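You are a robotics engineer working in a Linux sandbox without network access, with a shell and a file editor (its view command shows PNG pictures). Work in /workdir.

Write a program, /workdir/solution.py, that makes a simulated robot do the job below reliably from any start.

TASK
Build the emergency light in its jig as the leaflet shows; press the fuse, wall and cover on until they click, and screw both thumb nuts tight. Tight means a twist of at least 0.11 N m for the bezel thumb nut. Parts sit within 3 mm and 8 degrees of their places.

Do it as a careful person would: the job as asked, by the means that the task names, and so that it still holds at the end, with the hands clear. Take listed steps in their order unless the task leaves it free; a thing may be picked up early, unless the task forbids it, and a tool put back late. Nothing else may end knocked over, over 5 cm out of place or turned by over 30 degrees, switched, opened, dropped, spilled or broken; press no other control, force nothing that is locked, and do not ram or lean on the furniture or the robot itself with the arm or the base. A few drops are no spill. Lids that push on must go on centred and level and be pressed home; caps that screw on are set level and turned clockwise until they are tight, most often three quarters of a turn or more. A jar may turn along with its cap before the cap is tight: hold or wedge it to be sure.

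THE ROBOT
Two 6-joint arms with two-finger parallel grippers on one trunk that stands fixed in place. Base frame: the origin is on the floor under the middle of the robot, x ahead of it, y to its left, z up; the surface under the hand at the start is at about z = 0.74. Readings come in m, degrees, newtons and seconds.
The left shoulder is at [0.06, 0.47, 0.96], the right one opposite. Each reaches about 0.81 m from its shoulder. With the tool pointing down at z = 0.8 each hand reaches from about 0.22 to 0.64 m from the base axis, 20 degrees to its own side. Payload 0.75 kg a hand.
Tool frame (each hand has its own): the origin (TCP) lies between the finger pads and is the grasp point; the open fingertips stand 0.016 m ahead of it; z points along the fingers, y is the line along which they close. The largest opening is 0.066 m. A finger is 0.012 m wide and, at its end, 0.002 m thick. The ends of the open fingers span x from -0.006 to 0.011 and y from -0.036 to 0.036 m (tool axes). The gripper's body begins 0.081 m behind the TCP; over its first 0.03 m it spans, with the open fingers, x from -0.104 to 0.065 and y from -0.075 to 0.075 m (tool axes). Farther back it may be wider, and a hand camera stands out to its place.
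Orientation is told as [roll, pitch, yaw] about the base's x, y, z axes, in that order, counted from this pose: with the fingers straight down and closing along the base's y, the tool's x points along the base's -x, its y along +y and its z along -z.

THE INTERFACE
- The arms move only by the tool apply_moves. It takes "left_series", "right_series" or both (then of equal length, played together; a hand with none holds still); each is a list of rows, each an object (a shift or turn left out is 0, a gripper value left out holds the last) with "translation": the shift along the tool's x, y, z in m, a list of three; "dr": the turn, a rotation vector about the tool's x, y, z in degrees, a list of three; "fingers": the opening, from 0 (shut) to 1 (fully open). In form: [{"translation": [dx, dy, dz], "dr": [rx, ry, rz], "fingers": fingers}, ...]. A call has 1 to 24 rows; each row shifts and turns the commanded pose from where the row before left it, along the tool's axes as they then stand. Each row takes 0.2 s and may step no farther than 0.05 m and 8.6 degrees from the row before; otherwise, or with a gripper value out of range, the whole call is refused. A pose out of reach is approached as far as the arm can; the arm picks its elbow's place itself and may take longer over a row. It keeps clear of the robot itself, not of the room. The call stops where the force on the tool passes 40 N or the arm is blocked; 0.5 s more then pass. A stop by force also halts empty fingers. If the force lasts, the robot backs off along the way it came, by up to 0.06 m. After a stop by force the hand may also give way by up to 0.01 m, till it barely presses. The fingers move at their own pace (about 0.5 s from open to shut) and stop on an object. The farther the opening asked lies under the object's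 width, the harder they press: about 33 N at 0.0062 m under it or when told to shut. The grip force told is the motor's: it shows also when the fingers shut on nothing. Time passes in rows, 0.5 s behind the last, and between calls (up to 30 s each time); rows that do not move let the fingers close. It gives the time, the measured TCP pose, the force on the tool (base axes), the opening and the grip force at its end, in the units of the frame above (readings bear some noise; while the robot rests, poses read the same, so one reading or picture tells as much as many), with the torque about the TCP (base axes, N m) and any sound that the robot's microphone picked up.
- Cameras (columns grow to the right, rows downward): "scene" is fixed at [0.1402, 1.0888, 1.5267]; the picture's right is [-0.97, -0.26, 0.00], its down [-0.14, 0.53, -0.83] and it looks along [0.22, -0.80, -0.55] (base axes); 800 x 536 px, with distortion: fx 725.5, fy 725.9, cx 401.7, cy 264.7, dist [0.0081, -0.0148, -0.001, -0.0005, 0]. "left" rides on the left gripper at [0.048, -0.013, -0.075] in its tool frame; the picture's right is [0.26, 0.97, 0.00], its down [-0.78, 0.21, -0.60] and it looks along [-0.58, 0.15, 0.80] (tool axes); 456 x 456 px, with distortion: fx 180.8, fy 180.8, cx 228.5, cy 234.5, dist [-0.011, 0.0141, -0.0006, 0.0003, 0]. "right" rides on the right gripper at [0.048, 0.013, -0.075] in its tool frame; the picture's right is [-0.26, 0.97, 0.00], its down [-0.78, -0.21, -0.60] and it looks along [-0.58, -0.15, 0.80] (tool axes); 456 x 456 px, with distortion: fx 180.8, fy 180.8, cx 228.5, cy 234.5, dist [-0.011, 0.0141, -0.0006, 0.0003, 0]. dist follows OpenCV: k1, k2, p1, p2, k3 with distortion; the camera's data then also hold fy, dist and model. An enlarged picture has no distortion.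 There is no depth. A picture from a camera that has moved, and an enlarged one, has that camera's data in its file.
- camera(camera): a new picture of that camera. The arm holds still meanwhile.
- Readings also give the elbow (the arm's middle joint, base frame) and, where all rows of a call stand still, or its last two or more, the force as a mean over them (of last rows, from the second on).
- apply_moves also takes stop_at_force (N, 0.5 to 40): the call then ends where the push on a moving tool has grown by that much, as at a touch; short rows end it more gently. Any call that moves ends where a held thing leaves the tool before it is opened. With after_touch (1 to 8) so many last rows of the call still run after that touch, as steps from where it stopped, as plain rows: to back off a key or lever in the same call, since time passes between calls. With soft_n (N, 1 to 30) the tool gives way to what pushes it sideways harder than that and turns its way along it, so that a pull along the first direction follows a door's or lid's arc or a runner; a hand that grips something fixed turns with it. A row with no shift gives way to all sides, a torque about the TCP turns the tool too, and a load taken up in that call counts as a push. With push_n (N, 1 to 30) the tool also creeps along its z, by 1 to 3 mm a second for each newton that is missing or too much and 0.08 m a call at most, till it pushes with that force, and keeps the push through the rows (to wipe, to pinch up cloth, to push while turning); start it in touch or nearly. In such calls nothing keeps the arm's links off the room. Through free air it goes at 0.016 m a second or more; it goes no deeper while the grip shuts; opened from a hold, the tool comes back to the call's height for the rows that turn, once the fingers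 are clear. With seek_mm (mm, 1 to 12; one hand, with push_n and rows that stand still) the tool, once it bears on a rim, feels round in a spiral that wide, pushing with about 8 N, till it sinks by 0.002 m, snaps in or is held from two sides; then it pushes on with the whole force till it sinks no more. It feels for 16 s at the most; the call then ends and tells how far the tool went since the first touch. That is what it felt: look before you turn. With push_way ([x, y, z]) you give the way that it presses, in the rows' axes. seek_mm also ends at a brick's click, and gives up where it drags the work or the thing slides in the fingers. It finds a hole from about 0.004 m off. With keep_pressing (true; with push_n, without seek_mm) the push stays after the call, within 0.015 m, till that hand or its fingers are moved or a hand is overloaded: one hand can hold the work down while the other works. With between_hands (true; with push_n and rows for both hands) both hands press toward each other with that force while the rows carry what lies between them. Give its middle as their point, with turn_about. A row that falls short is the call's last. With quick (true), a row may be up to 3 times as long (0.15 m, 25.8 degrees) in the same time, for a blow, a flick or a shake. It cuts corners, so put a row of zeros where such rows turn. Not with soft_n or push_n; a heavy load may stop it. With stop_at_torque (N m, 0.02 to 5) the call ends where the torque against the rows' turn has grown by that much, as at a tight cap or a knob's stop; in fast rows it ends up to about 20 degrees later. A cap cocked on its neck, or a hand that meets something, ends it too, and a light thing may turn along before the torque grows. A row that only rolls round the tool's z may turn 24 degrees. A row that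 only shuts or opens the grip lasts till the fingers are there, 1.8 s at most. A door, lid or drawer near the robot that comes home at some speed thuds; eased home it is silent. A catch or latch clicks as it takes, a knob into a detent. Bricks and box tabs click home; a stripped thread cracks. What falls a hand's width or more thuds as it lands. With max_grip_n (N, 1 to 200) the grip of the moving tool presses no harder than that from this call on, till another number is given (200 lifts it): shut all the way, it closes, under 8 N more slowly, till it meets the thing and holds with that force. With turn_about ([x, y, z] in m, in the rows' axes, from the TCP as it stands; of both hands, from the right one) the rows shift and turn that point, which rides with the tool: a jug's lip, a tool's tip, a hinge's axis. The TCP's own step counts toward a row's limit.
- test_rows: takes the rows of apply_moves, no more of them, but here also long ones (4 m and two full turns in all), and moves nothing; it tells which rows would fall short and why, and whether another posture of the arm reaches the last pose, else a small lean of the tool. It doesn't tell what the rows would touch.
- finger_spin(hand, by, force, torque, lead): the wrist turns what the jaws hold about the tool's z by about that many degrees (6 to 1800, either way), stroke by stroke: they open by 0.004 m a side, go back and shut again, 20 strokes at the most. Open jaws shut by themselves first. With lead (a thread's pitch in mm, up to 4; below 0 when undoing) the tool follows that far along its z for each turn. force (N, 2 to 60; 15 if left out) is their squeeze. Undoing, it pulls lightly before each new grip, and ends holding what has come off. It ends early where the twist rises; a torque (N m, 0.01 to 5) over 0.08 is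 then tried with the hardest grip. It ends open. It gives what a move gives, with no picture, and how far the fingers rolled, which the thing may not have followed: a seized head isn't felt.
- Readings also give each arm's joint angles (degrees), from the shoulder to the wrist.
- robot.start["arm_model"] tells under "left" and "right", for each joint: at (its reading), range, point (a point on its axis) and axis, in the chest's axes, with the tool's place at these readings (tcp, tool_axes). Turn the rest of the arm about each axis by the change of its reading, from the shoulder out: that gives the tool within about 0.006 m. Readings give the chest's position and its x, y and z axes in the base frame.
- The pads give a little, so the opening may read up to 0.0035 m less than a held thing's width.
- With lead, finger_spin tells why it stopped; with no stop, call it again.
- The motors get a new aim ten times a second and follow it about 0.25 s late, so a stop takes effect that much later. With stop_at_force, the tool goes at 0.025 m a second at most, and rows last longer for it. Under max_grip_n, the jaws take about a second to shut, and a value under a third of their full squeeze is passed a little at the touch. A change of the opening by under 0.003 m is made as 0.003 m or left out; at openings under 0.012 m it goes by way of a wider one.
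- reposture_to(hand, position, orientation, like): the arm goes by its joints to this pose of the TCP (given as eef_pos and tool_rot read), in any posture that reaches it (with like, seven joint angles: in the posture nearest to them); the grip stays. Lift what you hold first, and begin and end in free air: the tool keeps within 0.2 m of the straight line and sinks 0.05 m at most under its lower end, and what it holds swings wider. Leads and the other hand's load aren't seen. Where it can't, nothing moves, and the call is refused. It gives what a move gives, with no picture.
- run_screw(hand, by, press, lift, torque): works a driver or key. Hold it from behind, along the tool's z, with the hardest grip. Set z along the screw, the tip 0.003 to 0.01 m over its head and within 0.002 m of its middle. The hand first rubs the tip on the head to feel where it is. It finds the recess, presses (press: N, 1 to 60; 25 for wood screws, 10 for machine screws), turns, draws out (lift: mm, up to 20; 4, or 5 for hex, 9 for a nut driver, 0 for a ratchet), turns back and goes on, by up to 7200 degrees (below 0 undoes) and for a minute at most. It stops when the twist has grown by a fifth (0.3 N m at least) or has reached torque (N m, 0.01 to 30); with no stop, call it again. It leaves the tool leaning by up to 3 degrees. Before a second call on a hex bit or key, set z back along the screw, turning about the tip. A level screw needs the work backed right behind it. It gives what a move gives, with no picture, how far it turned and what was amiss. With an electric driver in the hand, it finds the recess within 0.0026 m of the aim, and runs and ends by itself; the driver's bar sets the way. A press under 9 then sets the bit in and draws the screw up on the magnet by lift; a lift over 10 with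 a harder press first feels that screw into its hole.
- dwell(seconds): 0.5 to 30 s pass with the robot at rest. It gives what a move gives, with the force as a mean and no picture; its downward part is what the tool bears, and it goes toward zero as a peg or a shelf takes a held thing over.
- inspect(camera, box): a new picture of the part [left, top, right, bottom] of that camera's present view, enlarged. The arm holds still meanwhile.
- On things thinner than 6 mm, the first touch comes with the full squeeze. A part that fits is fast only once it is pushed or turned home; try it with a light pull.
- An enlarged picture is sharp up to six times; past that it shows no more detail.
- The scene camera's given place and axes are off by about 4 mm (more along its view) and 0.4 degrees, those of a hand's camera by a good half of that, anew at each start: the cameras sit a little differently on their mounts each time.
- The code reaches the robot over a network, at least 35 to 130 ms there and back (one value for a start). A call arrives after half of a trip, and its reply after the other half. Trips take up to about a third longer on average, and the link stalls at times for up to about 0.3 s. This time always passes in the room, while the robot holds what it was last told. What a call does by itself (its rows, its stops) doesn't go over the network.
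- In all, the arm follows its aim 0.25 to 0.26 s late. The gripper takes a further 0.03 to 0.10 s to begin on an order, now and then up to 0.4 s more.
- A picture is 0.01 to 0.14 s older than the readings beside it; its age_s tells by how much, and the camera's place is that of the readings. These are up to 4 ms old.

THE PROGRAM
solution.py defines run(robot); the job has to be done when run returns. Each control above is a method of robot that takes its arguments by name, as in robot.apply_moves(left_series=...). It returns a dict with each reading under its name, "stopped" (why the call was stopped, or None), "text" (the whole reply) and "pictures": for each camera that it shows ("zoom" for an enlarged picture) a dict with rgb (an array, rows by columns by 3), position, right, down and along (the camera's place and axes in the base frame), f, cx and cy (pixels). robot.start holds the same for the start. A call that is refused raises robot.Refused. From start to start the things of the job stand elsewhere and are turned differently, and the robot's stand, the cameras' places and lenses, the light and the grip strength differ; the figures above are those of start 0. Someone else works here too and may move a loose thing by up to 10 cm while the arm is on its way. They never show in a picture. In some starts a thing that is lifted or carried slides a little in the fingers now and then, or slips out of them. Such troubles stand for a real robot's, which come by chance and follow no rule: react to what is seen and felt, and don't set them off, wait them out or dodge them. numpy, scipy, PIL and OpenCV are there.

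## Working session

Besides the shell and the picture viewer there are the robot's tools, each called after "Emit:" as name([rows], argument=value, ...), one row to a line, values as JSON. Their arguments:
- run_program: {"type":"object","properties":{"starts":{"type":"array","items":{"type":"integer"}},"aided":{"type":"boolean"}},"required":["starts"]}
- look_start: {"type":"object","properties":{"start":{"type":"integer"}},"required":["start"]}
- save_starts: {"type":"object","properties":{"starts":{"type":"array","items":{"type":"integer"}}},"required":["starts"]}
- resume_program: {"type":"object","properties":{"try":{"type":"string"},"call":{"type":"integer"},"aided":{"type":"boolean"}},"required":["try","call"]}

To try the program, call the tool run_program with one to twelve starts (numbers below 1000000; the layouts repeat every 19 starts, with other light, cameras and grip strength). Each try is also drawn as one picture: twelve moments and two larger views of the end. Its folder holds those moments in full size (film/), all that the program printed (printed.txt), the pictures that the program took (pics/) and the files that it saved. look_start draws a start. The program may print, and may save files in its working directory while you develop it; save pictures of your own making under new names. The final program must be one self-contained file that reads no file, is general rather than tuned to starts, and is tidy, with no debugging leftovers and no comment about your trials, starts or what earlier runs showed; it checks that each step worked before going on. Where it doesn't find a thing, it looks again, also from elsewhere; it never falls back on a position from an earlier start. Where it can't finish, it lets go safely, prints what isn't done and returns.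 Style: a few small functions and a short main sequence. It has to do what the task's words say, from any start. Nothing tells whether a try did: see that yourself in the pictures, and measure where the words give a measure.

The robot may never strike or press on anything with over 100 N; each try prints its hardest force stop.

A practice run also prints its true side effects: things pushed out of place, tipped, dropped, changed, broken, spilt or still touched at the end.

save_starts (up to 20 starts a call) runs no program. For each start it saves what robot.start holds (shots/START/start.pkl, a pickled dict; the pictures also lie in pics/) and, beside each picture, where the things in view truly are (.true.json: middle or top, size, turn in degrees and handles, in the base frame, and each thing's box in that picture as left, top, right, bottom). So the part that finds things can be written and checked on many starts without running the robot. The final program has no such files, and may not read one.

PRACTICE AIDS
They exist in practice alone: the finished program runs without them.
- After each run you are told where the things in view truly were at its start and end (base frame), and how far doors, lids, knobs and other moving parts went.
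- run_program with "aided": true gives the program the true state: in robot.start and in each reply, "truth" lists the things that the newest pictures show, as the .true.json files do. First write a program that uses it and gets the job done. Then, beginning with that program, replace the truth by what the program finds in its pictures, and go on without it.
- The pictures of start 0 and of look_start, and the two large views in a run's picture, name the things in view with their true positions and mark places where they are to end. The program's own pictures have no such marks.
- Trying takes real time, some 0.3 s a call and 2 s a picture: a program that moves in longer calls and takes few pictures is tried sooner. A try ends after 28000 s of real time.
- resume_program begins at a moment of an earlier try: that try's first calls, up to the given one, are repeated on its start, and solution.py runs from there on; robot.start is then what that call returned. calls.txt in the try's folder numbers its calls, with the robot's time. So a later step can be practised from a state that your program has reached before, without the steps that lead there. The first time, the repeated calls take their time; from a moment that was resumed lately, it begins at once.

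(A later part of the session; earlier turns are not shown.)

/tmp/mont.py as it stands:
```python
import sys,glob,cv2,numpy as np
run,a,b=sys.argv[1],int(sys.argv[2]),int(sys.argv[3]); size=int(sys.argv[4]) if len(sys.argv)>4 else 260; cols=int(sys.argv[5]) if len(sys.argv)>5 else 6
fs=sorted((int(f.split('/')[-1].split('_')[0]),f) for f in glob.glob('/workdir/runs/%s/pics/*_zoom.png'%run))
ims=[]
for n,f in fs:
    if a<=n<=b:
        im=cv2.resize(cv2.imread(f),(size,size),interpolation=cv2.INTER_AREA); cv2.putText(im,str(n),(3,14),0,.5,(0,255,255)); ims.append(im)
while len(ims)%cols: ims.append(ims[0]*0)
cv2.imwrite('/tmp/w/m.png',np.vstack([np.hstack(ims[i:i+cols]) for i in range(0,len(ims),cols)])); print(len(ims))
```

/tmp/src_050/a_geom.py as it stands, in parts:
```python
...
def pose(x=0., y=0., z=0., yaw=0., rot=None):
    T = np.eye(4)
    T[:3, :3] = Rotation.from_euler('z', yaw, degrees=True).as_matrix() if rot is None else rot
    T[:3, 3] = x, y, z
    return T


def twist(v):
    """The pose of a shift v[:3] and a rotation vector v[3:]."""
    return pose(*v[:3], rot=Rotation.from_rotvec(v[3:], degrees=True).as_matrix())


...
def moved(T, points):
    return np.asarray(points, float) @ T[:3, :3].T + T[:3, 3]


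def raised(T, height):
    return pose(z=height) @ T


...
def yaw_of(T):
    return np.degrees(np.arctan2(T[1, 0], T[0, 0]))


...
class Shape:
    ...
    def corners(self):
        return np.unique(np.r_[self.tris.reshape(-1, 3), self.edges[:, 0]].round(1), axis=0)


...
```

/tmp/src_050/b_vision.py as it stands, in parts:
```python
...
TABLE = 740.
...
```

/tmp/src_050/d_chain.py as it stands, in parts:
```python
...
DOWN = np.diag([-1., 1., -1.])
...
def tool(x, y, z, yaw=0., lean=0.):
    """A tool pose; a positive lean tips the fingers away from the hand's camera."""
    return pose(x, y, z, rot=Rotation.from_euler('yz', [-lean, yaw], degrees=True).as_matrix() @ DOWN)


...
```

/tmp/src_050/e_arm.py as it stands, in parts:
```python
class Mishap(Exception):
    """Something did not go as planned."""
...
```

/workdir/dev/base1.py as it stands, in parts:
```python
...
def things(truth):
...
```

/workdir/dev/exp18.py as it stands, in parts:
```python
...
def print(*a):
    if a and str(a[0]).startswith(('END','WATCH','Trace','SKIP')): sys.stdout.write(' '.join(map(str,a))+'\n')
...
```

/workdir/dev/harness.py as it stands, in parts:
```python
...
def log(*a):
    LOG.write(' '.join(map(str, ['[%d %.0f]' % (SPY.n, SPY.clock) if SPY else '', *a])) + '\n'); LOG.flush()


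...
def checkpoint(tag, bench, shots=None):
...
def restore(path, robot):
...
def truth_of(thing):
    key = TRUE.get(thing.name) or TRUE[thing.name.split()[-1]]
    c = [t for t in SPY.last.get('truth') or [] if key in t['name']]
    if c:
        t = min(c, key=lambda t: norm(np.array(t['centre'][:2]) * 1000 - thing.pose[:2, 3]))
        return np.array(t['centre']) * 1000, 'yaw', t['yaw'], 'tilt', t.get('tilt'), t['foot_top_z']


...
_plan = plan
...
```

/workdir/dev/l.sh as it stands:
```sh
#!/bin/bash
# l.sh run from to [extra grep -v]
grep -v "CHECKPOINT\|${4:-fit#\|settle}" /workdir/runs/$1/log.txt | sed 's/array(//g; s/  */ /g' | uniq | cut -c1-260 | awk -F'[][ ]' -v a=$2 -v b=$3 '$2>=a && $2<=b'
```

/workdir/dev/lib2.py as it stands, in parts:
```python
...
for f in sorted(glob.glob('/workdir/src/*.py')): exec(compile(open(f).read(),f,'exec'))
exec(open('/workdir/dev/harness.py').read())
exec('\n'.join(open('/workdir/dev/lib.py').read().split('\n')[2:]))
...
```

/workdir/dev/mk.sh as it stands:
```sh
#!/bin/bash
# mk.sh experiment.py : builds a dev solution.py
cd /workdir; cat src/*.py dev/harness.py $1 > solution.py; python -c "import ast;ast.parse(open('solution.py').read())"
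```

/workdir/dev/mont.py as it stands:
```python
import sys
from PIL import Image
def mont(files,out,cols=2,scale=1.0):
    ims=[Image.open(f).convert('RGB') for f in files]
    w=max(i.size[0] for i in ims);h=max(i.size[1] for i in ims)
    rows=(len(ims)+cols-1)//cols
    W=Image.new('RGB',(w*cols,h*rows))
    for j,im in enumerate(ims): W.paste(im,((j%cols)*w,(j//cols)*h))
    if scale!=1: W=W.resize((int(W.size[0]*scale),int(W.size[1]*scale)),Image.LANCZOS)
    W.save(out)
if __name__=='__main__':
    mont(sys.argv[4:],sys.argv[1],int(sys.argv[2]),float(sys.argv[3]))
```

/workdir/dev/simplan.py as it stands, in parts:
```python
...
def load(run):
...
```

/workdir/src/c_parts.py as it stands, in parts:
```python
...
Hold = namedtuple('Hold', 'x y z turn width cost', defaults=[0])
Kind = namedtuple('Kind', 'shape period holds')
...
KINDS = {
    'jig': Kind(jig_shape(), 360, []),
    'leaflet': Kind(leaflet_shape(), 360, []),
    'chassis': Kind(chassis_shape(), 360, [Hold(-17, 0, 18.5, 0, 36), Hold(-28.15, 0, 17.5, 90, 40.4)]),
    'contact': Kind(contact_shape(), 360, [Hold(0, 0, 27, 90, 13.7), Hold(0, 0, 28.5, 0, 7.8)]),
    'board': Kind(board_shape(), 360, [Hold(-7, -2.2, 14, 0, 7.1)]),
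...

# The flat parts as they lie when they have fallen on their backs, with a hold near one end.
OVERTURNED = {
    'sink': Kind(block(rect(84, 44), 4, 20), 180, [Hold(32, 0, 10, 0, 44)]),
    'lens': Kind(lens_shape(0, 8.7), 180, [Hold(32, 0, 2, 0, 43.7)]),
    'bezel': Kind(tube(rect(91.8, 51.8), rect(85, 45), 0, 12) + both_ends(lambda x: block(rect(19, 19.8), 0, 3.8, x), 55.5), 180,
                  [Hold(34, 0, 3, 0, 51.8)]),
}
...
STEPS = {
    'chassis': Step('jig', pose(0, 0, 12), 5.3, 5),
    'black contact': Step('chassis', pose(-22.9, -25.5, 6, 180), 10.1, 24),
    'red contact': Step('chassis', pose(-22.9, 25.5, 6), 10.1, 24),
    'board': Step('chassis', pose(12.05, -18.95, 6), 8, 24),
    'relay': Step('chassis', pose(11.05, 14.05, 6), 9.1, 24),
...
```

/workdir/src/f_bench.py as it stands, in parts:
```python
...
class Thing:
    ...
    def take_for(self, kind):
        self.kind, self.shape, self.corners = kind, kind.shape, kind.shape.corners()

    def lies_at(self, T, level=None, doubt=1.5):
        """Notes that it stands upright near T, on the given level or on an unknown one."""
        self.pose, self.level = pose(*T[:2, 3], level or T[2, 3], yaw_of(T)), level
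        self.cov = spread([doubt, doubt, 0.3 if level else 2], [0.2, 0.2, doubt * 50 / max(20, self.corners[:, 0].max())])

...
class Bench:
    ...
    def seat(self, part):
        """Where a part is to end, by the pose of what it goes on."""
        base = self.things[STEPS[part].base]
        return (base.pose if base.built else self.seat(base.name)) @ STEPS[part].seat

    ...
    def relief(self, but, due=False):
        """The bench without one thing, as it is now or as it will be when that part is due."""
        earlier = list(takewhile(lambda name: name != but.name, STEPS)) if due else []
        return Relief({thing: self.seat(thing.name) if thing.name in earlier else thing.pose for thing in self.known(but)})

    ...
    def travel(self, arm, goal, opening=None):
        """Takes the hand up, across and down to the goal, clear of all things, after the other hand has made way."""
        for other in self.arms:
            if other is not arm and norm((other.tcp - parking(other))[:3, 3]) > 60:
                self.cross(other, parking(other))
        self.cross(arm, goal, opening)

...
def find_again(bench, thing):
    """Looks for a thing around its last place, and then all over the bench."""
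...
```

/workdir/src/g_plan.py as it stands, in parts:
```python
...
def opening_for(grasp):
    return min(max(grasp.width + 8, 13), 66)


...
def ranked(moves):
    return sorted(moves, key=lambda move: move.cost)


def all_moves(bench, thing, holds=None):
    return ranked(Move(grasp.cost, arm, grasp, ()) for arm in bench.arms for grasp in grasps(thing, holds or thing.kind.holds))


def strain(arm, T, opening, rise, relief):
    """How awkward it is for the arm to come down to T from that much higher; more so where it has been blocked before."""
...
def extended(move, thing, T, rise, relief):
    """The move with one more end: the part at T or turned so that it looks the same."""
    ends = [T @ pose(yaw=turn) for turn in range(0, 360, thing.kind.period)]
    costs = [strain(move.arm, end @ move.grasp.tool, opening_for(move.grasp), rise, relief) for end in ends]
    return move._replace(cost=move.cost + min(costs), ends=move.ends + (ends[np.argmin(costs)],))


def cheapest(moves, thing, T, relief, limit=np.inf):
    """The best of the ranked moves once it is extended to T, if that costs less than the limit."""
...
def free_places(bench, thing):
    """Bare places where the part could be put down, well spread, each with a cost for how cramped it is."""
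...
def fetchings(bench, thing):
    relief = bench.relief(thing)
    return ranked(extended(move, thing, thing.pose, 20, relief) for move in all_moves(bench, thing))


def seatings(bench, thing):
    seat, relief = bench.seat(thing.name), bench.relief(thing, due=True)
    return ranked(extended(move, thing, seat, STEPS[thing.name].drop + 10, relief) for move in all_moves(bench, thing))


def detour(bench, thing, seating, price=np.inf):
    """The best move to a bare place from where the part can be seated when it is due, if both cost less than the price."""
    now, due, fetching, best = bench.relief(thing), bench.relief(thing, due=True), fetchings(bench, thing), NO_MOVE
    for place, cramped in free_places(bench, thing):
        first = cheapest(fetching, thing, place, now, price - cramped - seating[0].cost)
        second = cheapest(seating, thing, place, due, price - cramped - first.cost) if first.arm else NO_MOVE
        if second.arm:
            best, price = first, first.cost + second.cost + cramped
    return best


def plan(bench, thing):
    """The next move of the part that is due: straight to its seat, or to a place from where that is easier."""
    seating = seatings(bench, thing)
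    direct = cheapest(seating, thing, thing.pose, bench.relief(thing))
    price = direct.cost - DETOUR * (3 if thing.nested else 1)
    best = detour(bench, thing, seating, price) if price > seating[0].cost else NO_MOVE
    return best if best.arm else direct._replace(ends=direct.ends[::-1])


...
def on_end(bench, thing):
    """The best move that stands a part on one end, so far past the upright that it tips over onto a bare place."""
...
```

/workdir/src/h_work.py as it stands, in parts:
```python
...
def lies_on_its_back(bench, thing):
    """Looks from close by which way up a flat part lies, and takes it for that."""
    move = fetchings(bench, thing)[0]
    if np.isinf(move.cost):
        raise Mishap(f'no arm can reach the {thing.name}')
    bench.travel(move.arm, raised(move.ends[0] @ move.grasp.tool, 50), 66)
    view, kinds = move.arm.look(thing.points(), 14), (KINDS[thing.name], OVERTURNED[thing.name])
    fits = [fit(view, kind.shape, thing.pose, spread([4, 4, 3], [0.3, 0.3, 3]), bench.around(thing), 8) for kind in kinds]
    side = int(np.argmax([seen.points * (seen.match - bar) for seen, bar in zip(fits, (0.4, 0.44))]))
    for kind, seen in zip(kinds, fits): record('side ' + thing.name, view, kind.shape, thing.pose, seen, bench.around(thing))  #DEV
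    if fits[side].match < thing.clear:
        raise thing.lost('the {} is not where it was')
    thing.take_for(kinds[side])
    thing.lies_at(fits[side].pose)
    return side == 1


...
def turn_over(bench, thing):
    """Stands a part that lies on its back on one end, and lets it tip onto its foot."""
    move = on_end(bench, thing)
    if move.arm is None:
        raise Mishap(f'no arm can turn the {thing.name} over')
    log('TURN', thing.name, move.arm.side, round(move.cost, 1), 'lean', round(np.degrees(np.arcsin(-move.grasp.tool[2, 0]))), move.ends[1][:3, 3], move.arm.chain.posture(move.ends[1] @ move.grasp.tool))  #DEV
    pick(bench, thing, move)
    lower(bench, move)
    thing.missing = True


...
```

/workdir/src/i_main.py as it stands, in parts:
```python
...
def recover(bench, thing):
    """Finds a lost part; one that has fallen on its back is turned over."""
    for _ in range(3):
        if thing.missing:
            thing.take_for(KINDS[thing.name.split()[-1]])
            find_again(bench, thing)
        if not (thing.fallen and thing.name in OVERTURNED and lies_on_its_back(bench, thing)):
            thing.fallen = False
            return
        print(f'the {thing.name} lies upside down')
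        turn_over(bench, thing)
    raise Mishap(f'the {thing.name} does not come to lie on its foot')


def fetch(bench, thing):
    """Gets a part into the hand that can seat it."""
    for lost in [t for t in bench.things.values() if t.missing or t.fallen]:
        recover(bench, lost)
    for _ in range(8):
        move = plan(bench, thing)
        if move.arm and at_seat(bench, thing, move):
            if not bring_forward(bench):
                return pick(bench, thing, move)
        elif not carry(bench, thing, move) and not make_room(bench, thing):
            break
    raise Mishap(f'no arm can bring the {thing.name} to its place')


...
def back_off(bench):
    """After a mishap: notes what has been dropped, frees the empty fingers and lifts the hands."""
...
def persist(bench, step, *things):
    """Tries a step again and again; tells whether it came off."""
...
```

```bash
cd /workdir; cat > /tmp/t58.py <<'EOF'
__name__='x'
exec(open('/workdir/dev/simplan.py').read())
b=load('048_start86'); B=b
def upto(b,name):
    for n in STEPS:
        if n==name: break
        t=b.things[n]; t.pose,t.built=b.seat(n),True
upto(b,'sink')
for name in ('sink','lens','bezel'):
    t=b.things[name]; t.take_for(OVERTURNED[name])
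    f=fetchings(b,t)
    print(name,t.pose[:3,3],[(m.arm.side[0],round(np.degrees(np.arcsin(-m.grasp.tool[2,0]))),round(yaw_of(m.grasp.tool@pose(rot=DOWN))),round(float(m.cost),1)) for m in f if m.cost<99])
    swing = twist([0, 0, 0, 0, -105, 0])
    x, _, z = min(moved(swing, t.corners), key=lambda corner: corner[2])
    leaning = pose(t.corners[:, 0].max() - x, 0, -z) @ swing
    places = [(place @ pose(yaw=turn) @ leaning, cramped) for place, cramped in free_places(b, t) for turn in (0, 180)]
    rel=b.relief(t); print(len(places))
    for m in all_moves(b,t):
        c=[strain(m.arm,p@m.grasp.tool,opening_for(m.grasp),20,rel) for p,_ in places]
        if min(c)<99: print('   ',m.arm.side,round(np.degrees(np.arcsin(-m.grasp.tool[2,0]))),round(yaw_of(m.grasp.tool@pose(rot=DOWN))),np.isfinite(c).sum(),round(min(c),1))
EOF
export OMP_NUM_THREADS=1 OPENBLAS_NUM_THREADS=1; timeout 500 python /tmp/t58.py
```

```text
sink [300.49 205.44 743.01] [('l', 10, 0, 0.4), ('l', 5, 0, 0.4), ('l', 10, 180, 0.4), ('l', 5, 180, 0.4), ('l', 15, 0, 0.5), ('l', 0, 0, 0.6), ('l', 0, 180, 0.6), ('l', 15, 180, 0.6), ('l', -5, 180, 0.9), ('l', -10, 180, 1.3), ('l', -15, 180, 1.9), ('l', -5, 0, 2.0), ('l', 20, 0, 2.1), ('l', 20, 180, 2.1), ('l', -10, 0, 2.3), ('l', 25, 0, 2.4), ('l', 30, 180, 2.4), ('l', -20, 180, 2.6), ('l', -25, 180, 3.4), ('l', -30, 180, 4.3), ('l', -30, 0, 4.4), ('l', -15, 0, 4.9), ('l', 25, 180, 5.4)]
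44
    left -10 0 4 1.9
    left -15 0 6 1.9
    left 35 180 11 0.3
    left -20 0 8 1.8
    left 40 180 20 0.3
    right 40 180 1 1.7
    left -25 0 13 1.7
    left 45 180 30 0.3
    right 45 180 1 2.4
    left -30 0 16 1.7
    left 50 180 31 0.3
    right 50 180 3 3.3
lens [287.21  93.55 738.05] [('r', 10, 180, 0.8), ('r', 15, 180, 0.8), ('l', 10, 0, 0.9), ('r', 5, 180, 0.9), ('l', 5, 0, 0.9), ('l', 10, 180, 1.0), ('l', 5, 180, 1.0), ('r', 20, 180, 1.0), ('l', 15, 0, 1.0), ('l', 0, 0, 1.1), ('l', 0, 180, 1.1), ('l', 15, 180, 1.1), ('l', 20, 0, 1.3), ('r', 25, 180, 1.3), ('l', -5, 0, 1.4), ('l', -5, 180, 1.4), ('r', 25, 0, 1.4), ('l', 20, 180, 1.4), ('r', 20, 0, 1.4), ('l', 25, 0, 1.8), ('r', 30, 0, 1.8), ('l', -10, 180, 1.8), ('l', -10, 0, 1.8), ('l', 25, 180, 1.9), ('r', 0, 180, 2.2), ('l', 30, 0, 2.3), ('r', 35, 0, 2.4), ('l', -15, 180, 2.4), ('l', -15, 0, 2.4), ('l', 30, 180, 2.5), ('r', 15, 0, 2.8), ('l', -20, 180, 3.1), ('l', 35, 0, 3.1), ('l', -20, 0, 3.1), ('l', 35, 180, 3.2), ('l', -25, 180, 3.9), ('l', 40, 0, 3.9), ('l', -25, 0, 3.9), ('l', 40, 180, 4.0), ('l', -30, 180, 4.8), ('l', 45, 0, 4.9), ('l', -30, 0, 4.9), ('r', -25, 0, 5.5), ('l', 50, 0, 6.3)]
18
    left 35 180 3 0.3
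    left 40 180 3 0.3
    left -25 0 3 1.8
    left 45 180 5 0.3
    left -30 0 4 1.8
    left 50 180 6 0.3
    right 50 180 2 0.5
bezel [ 506.61 -273.16  743.9 ] [('r', 5, 0, 0.9), ('r', 10, 0, 0.9), ('r', 5, 180, 1.0), ('r', 10, 180, 1.0), ('r', 0, 0, 1.0), ('r', 15, 0, 1.0), ('r', 0, 180, 1.1), ('r', 15, 180, 1.1), ('r', -5, 0, 1.3), ('r', 20, 0, 1.3), ('r', -5, 180, 1.3), ('r', 20, 180, 1.4), ('r', 25, 0, 1.7), ('r', -10, 0, 1.7), ('r', -10, 180, 1.7), ('r', 25, 180, 1.7), ('r', 30, 0, 2.2), ('r', -15, 0, 2.2), ('r', -15, 180, 2.2), ('r', 30, 180, 2.2), ('r', 35, 0, 2.8), ('r', -20, 0, 2.8), ('r', 35, 180, 2.9), ('r', -20, 180, 2.9), ('r', 40, 0, 3.5), ('r', 40, 180, 3.6), ('r', -25, 0, 3.6), ('r', -25, 180, 3.7), ('r', 45, 0, 4.4), ('r', 45, 180, 4.5), ('r', -30, 0, 4.6), ('r', -30, 180, 4.6), ('r', 50, 0, 5.4), ('r', 50, 180, 5.5)]
0Traceback (most recent call last):
  File "/tmp/t58.py", line 20, in <module>
    if min(c)<99: print('   ',m.arm.side,round(np.degrees(np.arcsin(-m.grasp.tool[2,0]))),round(yaw_of(m.grasp.tool@pose(rot=DOWN))),np.isfinite(c).sum(),round(min(c),1))
       ~~~^^^
ValueError: min() iterable argument is empty
```

```bash
cd /workdir; cp /tmp/src_050/g_plan.py src/g_plan.py; python - <<'EOF'
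p='src/g_plan.py'; s=open(p).read()
s=s.replace('''def detour(bench, thing, seating, price=np.inf):''','''def standings(bench, thing):
    """The moves that stand a part on one end, so far past the upright that it tips over onto a bare place."""
    swing, relief = twist([0, 0, 0, 0, -110, 0]), bench.relief(thing)
    x, _, z = min(moved(swing, thing.corners), key=lambda corner: corner[2])
    leaning = pose(thing.corners[:, 0].max() - x, 0, -z) @ swing
    places = [(thing.pose, 2)] + free_places(bench, thing)
    return ranked(ranked(extended(move._replace(cost=move.cost + cramped), thing, place @ pose(yaw=turn) @ leaning, 20, relief)
                         for place, cramped in places for turn in (0, 180))[0] for move in all_moves(bench, thing))


def detour(bench, thing, seating, price=np.inf):''')
s=s.replace('''def plan(bench, thing):
    """The next move of the part that is due: straight to its seat, or to a place from where that is easier."""
    seating = seatings(bench, thing)
''','''def plan(bench, thing, seating):
    """The next move of the part that is due: straight to its goal, or to a place from where that is easier."""
''')
open(p,'w').write(s)
p='src/h_work.py'; s=open(p).read()
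s=s.replace('''    """Stands a part that lies on its back on one end, and lets it tip onto its foot."""
    move = on_end(bench, thing)
''','''    """Lets a part that lies on its back tip onto its foot, or else takes it to where that can be done."""
    move = plan(bench, thing, standings(bench, thing))
''')
open(p,'w').write(s)
p='src/i_main.py'; s=open(p).read()
s=s.replace("move = plan(bench, thing)","move = plan(bench, thing, seatings(bench, thing))")
s=s.replace('''    for _ in range(3):
        if thing.missing:''','''    for _ in range(4):
        if thing.missing:''')
open(p,'w').write(s)
p='dev/harness.py'; s=open(p).read()
s=s.replace("def plan(bench, thing):\n    best = _plan(bench, thing)","def plan(bench, thing, seating):\n    best = _plan(bench, thing, seating)")
open(p,'w').write(s)
EOF
cat > /tmp/t59.py <<'EOF'
__name__='x'
exec(open('/workdir/dev/simplan.py').read())
rng=np.random.default_rng(int(sys.argv[2]))
for run in sys.argv[1].split(','):
  for name in ('sink','lens','bezel'):
    b=load(run); B=b
    for n in STEPS:
        if n==name: break
        t=b.things[n]; t.pose,t.built=b.seat(n),True
    t=b.things[name]; t.take_for(OVERTURNED[name]); t.pose=t.pose@pose(*rng.uniform(-10,10,2),0,rng.uniform(-30,30)); out=[]; t0=time.time()
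    for k in range(3):
        m=plan(b,t,standings(b,t))
        if m.arm is None: out.append('NONE'); break
        tip=m.ends[1][2,2]<.5
        out.append('%s %s (%d,%d)>(%d,%d) %.1f'%('tip' if tip else 'carry',m.arm.side[0],*t.pose[:2,3],*m.ends[1][:2,3],m.cost))
        if tip: break
        t.pose=m.ends[1]
    print(run,name,out,'%.0fs'%(time.time()-t0),flush=True)
EOF
export OMP_NUM_THREADS=1 OPENBLAS_NUM_THREADS=1; (timeout 500 python /tmp/t59.py 048_start86,048_start66,048_start69,048_start70,048_start71,048_start72 1 > /tmp/a.txt 2>&1 &  timeout 500 python /tmp/t59.py 048_start73,048_start74,048_start75,048_start80,048_start83,048_start84 2 > /tmp/b.txt 2>&1; wait); cat /tmp/a.txt /tmp/b.txt
```

```text
048_start86 sink ['carry l (297,196)>(298,-20) 0.7', 'tip l (298,-20)>(298,215) 3.6'] 4s
048_start86 lens ['tip l (293,100)>(298,226) 4.3'] 2s
048_start86 bezel ['tip r (505,-266)>(485,-224) 4.9'] 1s
048_start66 sink ['NONE'] 4s
048_start66 lens ['tip l (407,149)>(346,244) 3.8'] 6s
048_start66 bezel ['tip r (563,-354)>(310,-33) 4.0'] 4s
048_start69 sink ['tip l (345,137)>(404,177) 3.8'] 4s
048_start69 lens ['tip l (281,-44)>(508,207) 7.5'] 7s
048_start69 bezel ['tip r (507,-270)>(340,230) 4.3'] 5s
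048_start70 sink ['tip r (348,99)>(398,-134) 5.2'] 4s
048_start70 lens ['tip l (426,103)>(346,196) 3.7'] 7s
048_start70 bezel ['tip r (548,-335)>(394,182) 4.3'] 4s
048_start71 sink ['carry l (298,62)>(298,-38) 0.7', 'tip r (298,-38)>(292,2) 8.0'] 1s
048_start71 lens ['tip l (337,200)>(333,250) 3.9'] 2s
048_start71 bezel ['tip r (506,-224)>(490,-180) 4.8'] 1s
048_start72 sink ['tip l (445,50)>(394,143) 3.8'] 4s
048_start72 lens ['tip r (404,-69)>(399,-170) 4.1'] 6s
048_start72 bezel ['tip r (606,-370)>(411,-216) 2.7'] 3s
048_start73 sink ['tip l (287,50)>(458,201) 5.2'] 6s
048_start73 lens ['NONE'] 7s
048_start73 bezel ['tip r (660,-448)>(392,46) 5.2'] 5s
048_start74 sink ['tip l (338,46)>(328,233) 3.7'] 2s
048_start74 lens ['tip l (386,212)>(328,226) 4.0'] 5s
048_start74 bezel ['tip r (536,-240)>(529,-194) 4.6'] 4s
048_start75 sink ['tip l (365,78)>(368,105) 5.1'] 2s
048_start75 lens ['tip l (389,196)>(346,238) 3.9'] 3s
048_start75 bezel ['tip r (540,-191)>(539,-145) 4.5'] 1s
048_start80 sink ['tip l (291,158)>(368,189) 3.9'] 4s
048_start80 lens ['NONE'] 5s
048_start80 bezel ['tip r (489,-262)>(478,-237) 2.5'] 3s
048_start83 sink ['carry l (378,155)>(340,160) 0.8', 'tip r (340,160)>(368,-116) 3.3'] 12s
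048_start83 lens ['tip l (318,-19)>(340,244) 4.0'] 8s
048_start83 bezel ['tip r (532,-275)>(346,230) 4.4'] 6s
048_start84 sink ['tip l (392,79)>(446,94) 3.8'] 1s
048_start84 lens ['tip l (383,211)>(429,316) 3.9'] 2s
048_start84 bezel ['tip r (580,-226)>(428,-38) 7.2'] 2s
```

```bash
cd /workdir; python - <<'EOF'
p='src/c_parts.py'; s=open(p).read()
s=s.replace("# The flat parts as they lie when they have fallen on their backs, with a hold near one end.","# The flat parts as they lie when they have fallen on their backs.")
s=s.replace("[Hold(32, 0, 10, 0, 44)]","[Hold(x, 0, 10, 0, 44) for x in (32, 0)]")
s=s.replace("[Hold(32, 0, 2, 0, 43.7)]","[Hold(x, 0, 2, 0, 43.7) for x in (32, 0)]")
s=s.replace("[Hold(34, 0, 3, 0, 51.8)]","[Hold(x, 0, 3, 0, 51.8) for x in (34, 0)]")
open(p,'w').write(s)
EOF
export OMP_NUM_THREADS=1 OPENBLAS_NUM_THREADS=1; (timeout 500 python /tmp/t59.py 048_start86,048_start66,048_start69,048_start70,048_start71,048_start72 1 > /tmp/a.txt 2>&1 &  timeout 500 python /tmp/t59.py 048_start73,048_start74,048_start75,048_start80,048_start83,048_start84 2 > /tmp/b.txt 2>&1; wait); cat /tmp/a.txt /tmp/b.txt | grep -i "none\|carry"
cat > dev/exp30.py <<'EOF'
LIMIT=1500
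def flip_on_purpose(bench, thing):
    z = {'sink': 8, 'lens': 7, 'bezel': 4}[thing.name]
    for _ in range(3):
        thing.take_for(Kind(KINDS[thing.name].shape, 180, [h._replace(z=z) for h in OVERTURNED[thing.name].holds]))
        turn_over(bench, thing)
        if thing.move.ends[1][2,2]<.5: break
        find_again(bench,thing)
    thing.fallen = True
def dev_run(robot):
    bench,_,_=restore('/workdir/runs/048_start86/ck_after_fit_the_cover.pkl',robot)
    for name in ('sink','bezel','lens'):
        thing=bench.things[name]
        try:
            log('FLIP',name,truth_of(thing))
            flip_on_purpose(bench,thing)
            log('FLIPPED',name,truth_of(thing))
            checkpoint('flipped '+name,bench)
            print(name, persist(bench,recover,thing))
            log('RECOVERED',name,truth_of(thing))
            if name=='sink': print(persist(bench,fit_part,thing))
        except Mishap as m:
            print(name,'mishap',m); back_off(bench)
    persist(bench,clear_away)
EOF
dev/mk.sh dev/exp30.py
```

```text
048_start86 sink ['carry l (297,196)>(298,-20) 0.7', 'tip l (298,-20)>(298,215) 3.6'] 6s
048_start66 sink ['NONE'] 6s
048_start71 sink ['carry l (298,62)>(298,-38) 0.7', 'tip r (298,-38)>(292,2) 8.0'] 1s
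048_start73 lens ['NONE'] 11s
048_start80 lens ['NONE'] 7s
048_start83 sink ['carry l (378,155)>(340,160) 0.8', 'tip r (340,160)>(368,-116) 3.3'] 20s
```

Emit:
resume_program(try="048_start86", call=405, aided=true)

```text
start 86: the program ran to its end; ended at 856 s after 138 calls; force stops 0; side effects: none; picture: runs/052_start86/film.png
truly, at the start (base frame, m): light chassis middle [0.296, 0.35, 0.759], turned -90.0 degrees; heat sink middle [0.303, 0.207, 0.754], turned -18.0 degrees; lamp lens middle [0.29, 0.094, 0.746], turned -108.0 degrees; reflector cup middle [0.44, 0.236, 0.756], turned -90.0 degrees; led module middle [0.584, 0.301, 0.748], turned -7.0 degrees; reflector cup middle [0.519, 0.025, 0.752], turned 177.0 degrees; led module middle [0.516, 0.172, 0.752], turned -90.0 degrees; lens bezel middle [0.509, -0.273, 0.75], turned 113.0 degrees; red battery contact middle [0.36, -0.144, 0.763], turned -91.0 degrees; black battery contact middle [0.292, -0.143, 0.763], turned -91.0 degrees; changeover relay middle [0.298, -0.2, 0.762], turned -91.0 degrees; charger board middle [0.362, -0.201, 0.757], turned -91.0 degrees; capacitor middle [0.297, -0.257, 0.757], turned -91.0 degrees; switch panel middle [0.442, -0.165, 0.761], turned -91.0 degrees; socket panel middle [0.438, -0.237, 0.761], turned -91.0 degrees; housing wall middle [0.404, 0.35, 0.772], turned -90.0 degrees
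truly, at the end (base frame, m): light chassis middle [0.424, 0.02, 0.767], turned -90.0 degrees; heat sink middle [0.303, 0.207, 0.754], turned -18.0 degrees; lamp lens middle [0.377, 0.269, 0.75], turned -120.0 degrees; reflector cup middle [0.44, 0.236, 0.756], turned -90.0 degrees; led module middle [0.584, 0.301, 0.748], turned -7.0 degrees; reflector cup middle [0.317, -0.003, 0.752], turned 162.0 degrees; led module middle [0.516, 0.172, 0.752], turned -90.0 degrees; lens bezel middle [0.505, -0.273, 0.75], turned 117.0 degrees; switch panel middle [0.393, -0.008, 0.797], turned -90.0 degrees; housing wall middle [0.424, 0.02, 0.786], turned -90.0 degrees; lamp cover middle [0.424, 0.02, 0.851], turned -90.0 degrees; bezel thumb nut middle [0.359, -0.263, 0.754], turned -89.0 degrees; bezel thumb nut middle [0.36, -0.313, 0.754], turned -89.0 degrees; housing parts tray middle [0.404, 0.288, 0.746], turned -90.0 degrees; electrical parts tray middle [0.401, -0.227, 0.746], turned -89.0 degrees; orange workshop t-shirt middle [0.609, -0.489, 0.776], its own corners (two of the hem, then the upper outer ends) [[0.613, -0.408, 0.742], [0.632, -0.484, 0.741], [0.511, -0.505, 0.741], [0.682, -0.428, 0.743]], the middle of its top edge [0.557, -0.579, 0.742], 17% lying open
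sink mishap the left arm stopped: out of reach
no arm can reach the bezel
no arm can reach the bezel
no arm can reach the bezel
no arm can reach the bezel
no arm can reach the bezel
no arm can reach the bezel
no arm can reach the bezel
no arm can reach the bezel
bezel False
the lens lies upside down
lens True
END calls 543 clock 856.2 real 154 cpu 15
```

```bash
cd /workdir; dev/l.sh 052_start86 0 900 settle | cut -c1-330; python /tmp/mont.py 052_start86 405 490 220 8
```

```text
[405 0] FLIP sink ([303., 207., 754.]), 'yaw', -18.0, 'tilt', 0, [0.744, 0.764])
[413 656] PLAN sink left cost 6.7 lean -30 grasp [32. 0. 10.5] 0 to [333.05 252.66 786.94] 30 stretch [245, 497]
[413 656] TURN sink left 6.7 lean -30 [333.05 252.66 786.94] [ 12.01 56.53 81.09 45.05 111.36 -151.07]
[417 668] fit#0 sink m=0.87 n=717 d=[ 0.47 -1.91 0.01 -0.09 0.24 0.07]
[418 669] TEXT apply_moves ["left hand out of reach, approached as far as the arm can: row 2 (row 2: the arm would meet the robot's body; short by 0.015 m and 0.0 degrees)"] None
[421 673] FLIP bezel ([ 506., -275., 750.]), 'yaw', 113.0, 'tilt', 0, [0.744, 0.756])
[430 688] PLAN bezel right cost 4.8 lean 30 grasp [34. 0. 6.5] 180 to [ 485.87 -223.57 809.11] -67 stretch [505, 523]
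[430 688] TURN bezel right 4.8 lean 30 [ 485.87 -223.57 809.11] [ 3.71 58.47 71.71 70.11 97.69 46.74]
[432 693] fit#1 bezel m=0.79 n=630 d=[ 0.36 -4.3 -0.98 -0.09 -0.14 0.44]
[434 694] fit#2 bezel m=0.84 n=891 d=[ 0.17 0.2 0.14 0.11 -0.04 -0.14]
[435 696] down 66 [ 0.32 0.89 4.21 0.57 -0.27 0.29]
[439 699] fit#3 bezel m=0.45 n=880 d=[-0.68 -0.57 0.46 -0.12 -0.16 0.04]
[440 701] gripped bezel gap 50.3 width 51.8 slip [ 0.18 -1.12 0.5 -0.08 0.06 -0.01] 32.9
[445 711] fit#4 held bezel m=0.88 n=818 d=[-6.27 -0.96 -4.01 -0.92 0.05 1.04]
[445 711] held [0.49, 0.49, 0.88]
[450 719] FLIPPED bezel ([ 505., -273., 750.]), 'yaw', 117.0, 'tilt', 180, [0.744, 0.756])
[456 725] fit#5 bezel m=0.56 n=530 d=[ 0.63 0.71 -4.71 -0.02 0. 0.06]
[456 725] fit#6 bezel m=0.52 n=374 d=[-1.11 -0.35 -2.97 -0.05 -0.03 0.12]
[456 725] fit#7 bezel m=0.13 n=440 d=[-4.73 -0.26 -1.15 -0.05 0.03 -2.5 ]
[456 725] fit#8 bezel m=0.12 n=425 d=[ 1.24 -7.7 -2.95 -0.02 0.02 -0.74]
[456 725] fit#9 bezel m=0.16 n=417 d=[-4.67 1.21 -0.09 -0.02 -0.01 0.43]
[456 725] fit#10 bezel m=0.15 n=416 d=[ 1.17 -0.15 0.46 -0.02 -0.03 2.84]
[456 725] locate bezel [(0.56, 0.6, 503.0, -273.0, 734.0), (0.13, 0.09, 509.0, -106.0, 742.0), (0.16, 0.09, 470.0, -283.0, 742.0)]
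[456 725] MISHAP no arm can reach the bezel
[458 727] MISHAP no arm can reach the bezel
[460 729] MISHAP no arm can reach the bezel
[462 731] MISHAP no arm can reach the bezel
[464 733] MISHAP no arm can reach the bezel
[466 734] MISHAP no arm can reach the bezel
[468 736] MISHAP no arm can reach the bezel
[470 738] MISHAP no arm can reach the bezel
[472 740] RECOVERED bezel ([ 505., -273., 750.]), 'yaw', 117.0, 'tilt', 180, [0.744, 0.756])
[472 740] FLIP lens ([290., 94., 746.]), 'yaw', -108.0, 'tilt', 0, [0.74, 0.753])
[480 752] PLAN lens left cost 4.0 lean 40 grasp [32. 0. 10.21] 180 to [361.89 239.16 786.05] 60 stretch [356, 423]
[480 752] TURN lens left 4.0 lean 40 [361.89 239.16 786.05] [ 5.01 44.08 102.72 58.65 86.09 29.8 ]
[483 761] fit#11 lens m=0.69 n=389 d=[ 0.56 -0.84 0.5 -0.28 -0.42 0.33]
[485 763] fit#12 lens m=0.65 n=556 d=[ 0.46 0.17 0.05 -0.11 -0.12 0.04]
[487 765] down 61.7 [ 1.17 -1.56 2.37 -0.17 -0.39 -0.31]
[489 766] fit#13 lens m=0.62 n=535 d=[ 0.25 0.06 -0.25 -0.06 -0.09 0.04]
[490 768] gripped lens gap 42.9 width 43.7 slip [ 0.86 -0.11 -0.03 0.17 -0.08 0.47] 33.4
[495 778] fit#14 held lens m=0.65 n=525 d=[-0.43 -0.35 1.24 0.08 0.49 0.33]
[495 778] held [0.65, 0.65, 0.66]
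[500 786] FLIPPED lens ([385., 271., 750.]), 'yaw', -120.0, 'tilt', 180, [0.744, 0.757])
[506 791] fit#15 lens m=0.51 n=316 d=[ 0.22 -0.95 -3. -0.28 0. 2.43]
[506 791] fit#16 lens m=0.52 n=218 d=[ 0.31 -0.07 0.23 0.01 -0.03 -0.03]
[506 791] fit#17 lens m=0.28 n=330 d=[-1.34 -0.47 1.36 0.14 0. -0.99]
[506 791] fit#18 lens m=0.29 n=209 d=[ 5.54 0.1 2.21 -0.1 0.05 -1.66]
[506 791] fit#19 lens m=0.15 n=137 d=[ 0.82 -3.65 -0.73 0.01 -0. 2.94]
[506 791] fit#20 lens m=0.28 n=76 d=[-4.05 -0.13 0.48 -0. -0. 1.61]
[506 791] locate lens [(0.52, 0.39, 383.0, 271.0, 739.0), (0.29, 0.11, 402.0, 303.0, 742.0), (0.28, 0.1, 438.0, 255.0, 742.0)]
[508 797] fit#21 side lens m=0.56 n=491 d=[-0.78 -0.23 6.91 0. 0.2 0.08]
[508 797] fit#22 side lens m=0.90 n=485 d=[-0.28 0.19 6.15 0.04 -0.01 0.03]
[515 808] PLAN lens left cost 4.5 lean 40 grasp [32. 0. 5.21] 180 to [358.24 243.23 784.34] 60 stretch [412, 417]
[515 808] TURN lens left 4.5 lean 40 [358.24 243.23 784.34] [ 5.09 43.47 104.26 58.77 85.57 29.01]
[518 817] fit#23 lens m=0.74 n=393 d=[ 0.86 -0.31 1.04 0.05 -0.18 -0.07]
[520 819] fit#24 lens m=0.82 n=551 d=[-0.21 0.17 0.01 -0.06 0.05 0.07]
[521 820] down 61.7 [0.42 0.15 0.5 0.17 0.27 0.1 ]
[522 820] fit#25 lens m=0.81 n=528 d=[-0.12 -0.15 0.09 -0.04 0.05 0.04]
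[523 822] gripped lens gap 42.9 width 43.7 slip [ 0.08 -0.45 0.33 -0.07 -0.06 0.19] 33.2
[528 832] fit#26 held lens m=0.71 n=520 d=[-0.26 -0.16 0.48 -0.12 -0.02 0.03]
[528 832] held [0.71, 0.72, 0.71]
[539 845] fit#27 lens m=0.89 n=301 d=[ 0.33 -0.08 -0.55 -0.23 -0. -0.8 ]
[539 845] fit#28 lens m=0.82 n=212 d=[ 0.36 0.1 0.69 -0.34 -0.09 -0.11]
[539 845] fit#29 lens m=0.39 n=296 d=[ 2.98 -1.4 -0.49 -0.11 0.01 -0.7 ]
[539 845] fit#30 lens m=0.38 n=217 d=[ 0.41 -0.05 0.35 -0.13 -0.02 -0.15]
[539 845] fit#31 lens m=0.14 n=264 d=[ 5.45 -3.02 -1.18 -0. 0.01 1.23]
[539 845] fit#32 lens m=0.15 n=128 d=[ 1.76 -1.2 0.99 0.01 0.01 -1.88]
[539 845] locate lens [(0.89, 0.44, 374.0, 269.0, 742.0), (0.39, 0.12, 395.0, 304.0, 742.0), (0.15, 0.11, 436.0, 196.0, 742.0)]
[541 850] fit#33 side lens m=0.92 n=476 d=[-0.02 -0.1 0.76 0.11 0.06 0.07]
[541 850] fit#34 side lens m=0.76 n=463 d=[-0.06 -0.04 -3.2 -0. 0.01 -0.01]
[541 850] RECOVERED lens ([377., 269., 750.]), 'yaw', -120.0, 'tilt', 0, [0.744, 0.757])
16
```

View /tmp/w/m.png

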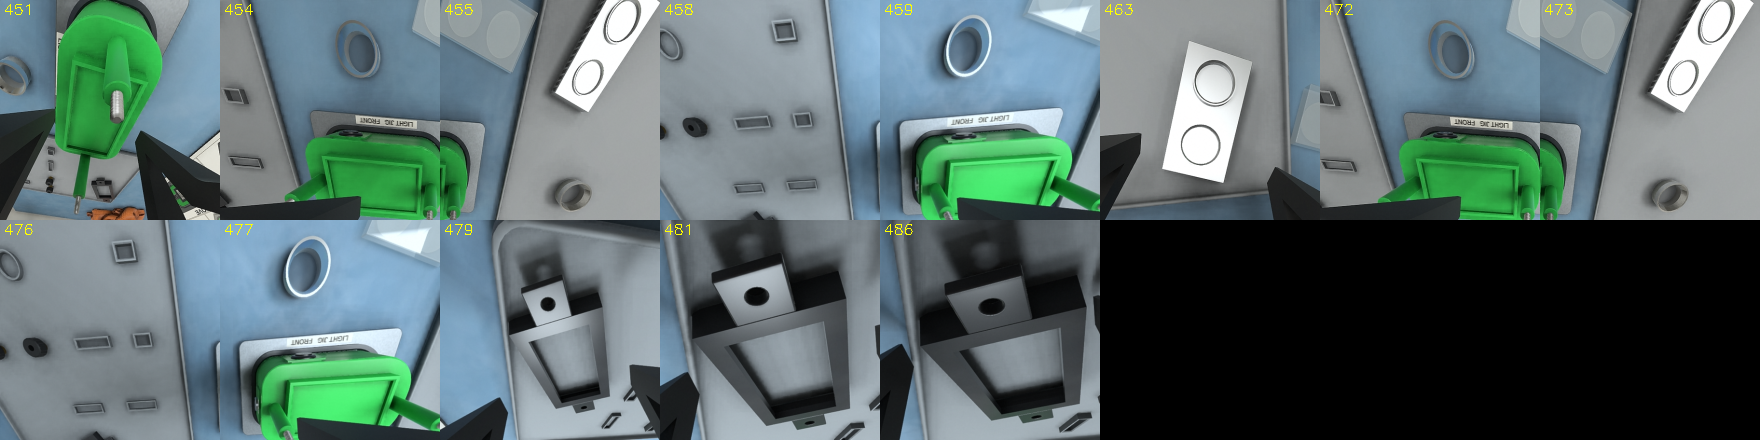

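```bash
cd /workdir; grep -h "PLAN" runs/04[78]_*/log.txt | sed 's/.*stretch \[//; s/\]//; s/,//' | tr ' ' '\n' | sort -n | head -20 | tr '\n' ' '; echo; grep -h "robot's body" runs/0[34]*/log.txt runs/050*/printed.txt | cut -c1-200 | head; grep -c . runs/050*/printed.txt; cat runs/050_start{94,103}/printed.txt
```

```text
0], 0], 0], 0]] [4, [4, [4, [4, [4, [4, [4, [4, [4, [4, [4, [4, [4, [4, [4, [4, 
runs/050_start102/printed.txt:1
runs/050_start103/printed.txt:4
runs/050_start104/printed.txt:1
runs/050_start105/printed.txt:4
runs/050_start88/printed.txt:1
runs/050_start89/printed.txt:1
runs/050_start90/printed.txt:1
runs/050_start91/printed.txt:1
runs/050_start92/printed.txt:1
runs/050_start93/printed.txt:1
runs/050_start94/printed.txt:4
runs/050_start99/printed.txt:1
the left led does not sit in its place
the left arm stopped: stopped in row 7 (left hand): the held thing left the tool; the commanded pose is now the measured one
the lens has slipped out of the fingers
The light is built.
the right led does not sit in its place
the right led does not go in
the lens is not where it was
The light is built.
```

```bash
cd /workdir; grep -h " PLAN " runs/04[5678]_*/log.txt | grep -o "stretch \[[0-9, ]*\]" | tr -c '0-9\n' ' ' | tr ' ' '\n' | grep . | sort -n | head -40 | tr '\n' ' '
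```

```text
216 224 231 233 234 237 237 238 238 238 244 245 246 250 254 254 256 257 257 257 258 258 260 260 262 263 263 263 263 264 264 264 265 266 266 266 268 270 272 272 
```

```bash
cd /workdir; python - <<'EOF'
p='src/h_work.py'; s=open(p).read()
s=s.replace('''    move = fetchings(bench, thing)[0]
    if np.isinf(move.cost):
        raise Mishap(f'no arm can reach the {thing.name}')
    bench.travel(move.arm, raised(move.ends[0] @ move.grasp.tool, 50), 66)
''','''    thing.lies_at(thing.pose, TABLE + 2)
    move = cheapest(all_moves(bench, thing), thing, raised(thing.pose, 50), bench.relief(thing))
    if move.arm is None:
        raise Mishap(f'no arm can reach the {thing.name}')
    bench.travel(move.arm, move.ends[0] @ move.grasp.tool, 66)
''')
open(p,'w').write(s)
p='dev/exp30.py'; s=open(p).read()
s=s.replace("            flip_on_purpose(bench,thing)\n","            if not persist(bench,flip_on_purpose,thing): continue\n").replace("('sink','bezel','lens')","('sink','bezel')")
open(p,'w').write(s)
EOF
dev/mk.sh dev/exp30.py
```

```text
(no output)
```

Emit:
resume_program(try="048_start86", call=405, aided=true)

```text
start 86: the program ran to its end; ended at 2102 s after 1432 calls; force stops 0; side effects: none; picture: runs/053_start86/film.png
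truly, at the start (base frame, m): light chassis middle [0.296, 0.35, 0.759], turned -90.0 degrees; heat sink middle [0.303, 0.207, 0.754], turned -18.0 degrees; lamp lens middle [0.29, 0.094, 0.746], turned -108.0 degrees; reflector cup middle [0.44, 0.236, 0.756], turned -90.0 degrees; led module middle [0.584, 0.301, 0.748], turned -7.0 degrees; reflector cup middle [0.519, 0.025, 0.752], turned 177.0 degrees; led module middle [0.516, 0.172, 0.752], turned -90.0 degrees; lens bezel middle [0.509, -0.273, 0.75], turned 113.0 degrees; red battery contact middle [0.36, -0.144, 0.763], turned -91.0 degrees; black battery contact middle [0.292, -0.143, 0.763], turned -91.0 degrees; changeover relay middle [0.298, -0.2, 0.762], turned -91.0 degrees; charger board middle [0.362, -0.201, 0.757], turned -91.0 degrees; capacitor middle [0.297, -0.257, 0.757], turned -91.0 degrees; switch panel middle [0.442, -0.165, 0.761], turned -91.0 degrees; socket panel middle [0.438, -0.237, 0.761], turned -91.0 degrees; housing wall middle [0.404, 0.35, 0.772], turned -90.0 degrees
truly, at the end (base frame, m): light chassis middle [0.424, 0.02, 0.767], turned -90.0 degrees; lamp lens middle [0.29, 0.094, 0.746], turned -108.0 degrees; led module middle [0.584, 0.301, 0.748], turned -7.0 degrees; reflector cup middle [0.317, -0.003, 0.752], turned 162.0 degrees; led module middle [0.516, 0.172, 0.752], turned -90.0 degrees; lens bezel middle [0.509, -0.276, 0.75], turned 112.0 degrees; switch panel middle [0.393, -0.008, 0.797], turned -90.0 degrees; socket panel middle [0.424, -0.044, 0.797], turned 0.0 degrees; housing wall middle [0.424, 0.02, 0.786], turned -90.0 degrees; lamp cover middle [0.424, 0.02, 0.851], turned -90.0 degrees; bezel thumb nut middle [0.363, -0.266, 0.754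], turned -90.0 degrees; bezel thumb nut middle [0.364, -0.316, 0.754], turned -89.0 degrees; electrical parts tray middle [0.406, -0.23, 0.746], turned -90.0 degrees; housing parts tray middle [0.404, 0.288, 0.746], turned -90.0 degrees; orange workshop t-shirt middle [0.609, -0.489, 0.776], its own corners (two of the hem, then the upper outer ends) [[0.613, -0.408, 0.742], [0.632, -0.484, 0.741], [0.511, -0.505, 0.741], [0.682, -0.428, 0.743]], the middle of its top edge [0.557, -0.579, 0.742], 17% lying open; emergency light leaflet middle [0.72, -0.004, 0.873], turned -90.0 degrees
the left arm stopped: out of reach
the sink is not to be seen
the sink is not to be seen
the sink is not to be seen
the sink is not to be seen
the sink is not to be seen
the sink is not to be seen
the sink is not to be seen
the sink is not to be seen
sink False
the sink is not to be seen
the sink is not to be seen
the sink is not to be seen
the sink is not to be seen
the sink is not to be seen
the sink is not to be seen
the sink is not to be seen
the sink is not to be seen
False
the bezel is not where it was
WATCHDOG
END calls 1837 clock 2101.6 real 1502 cpu 261
```

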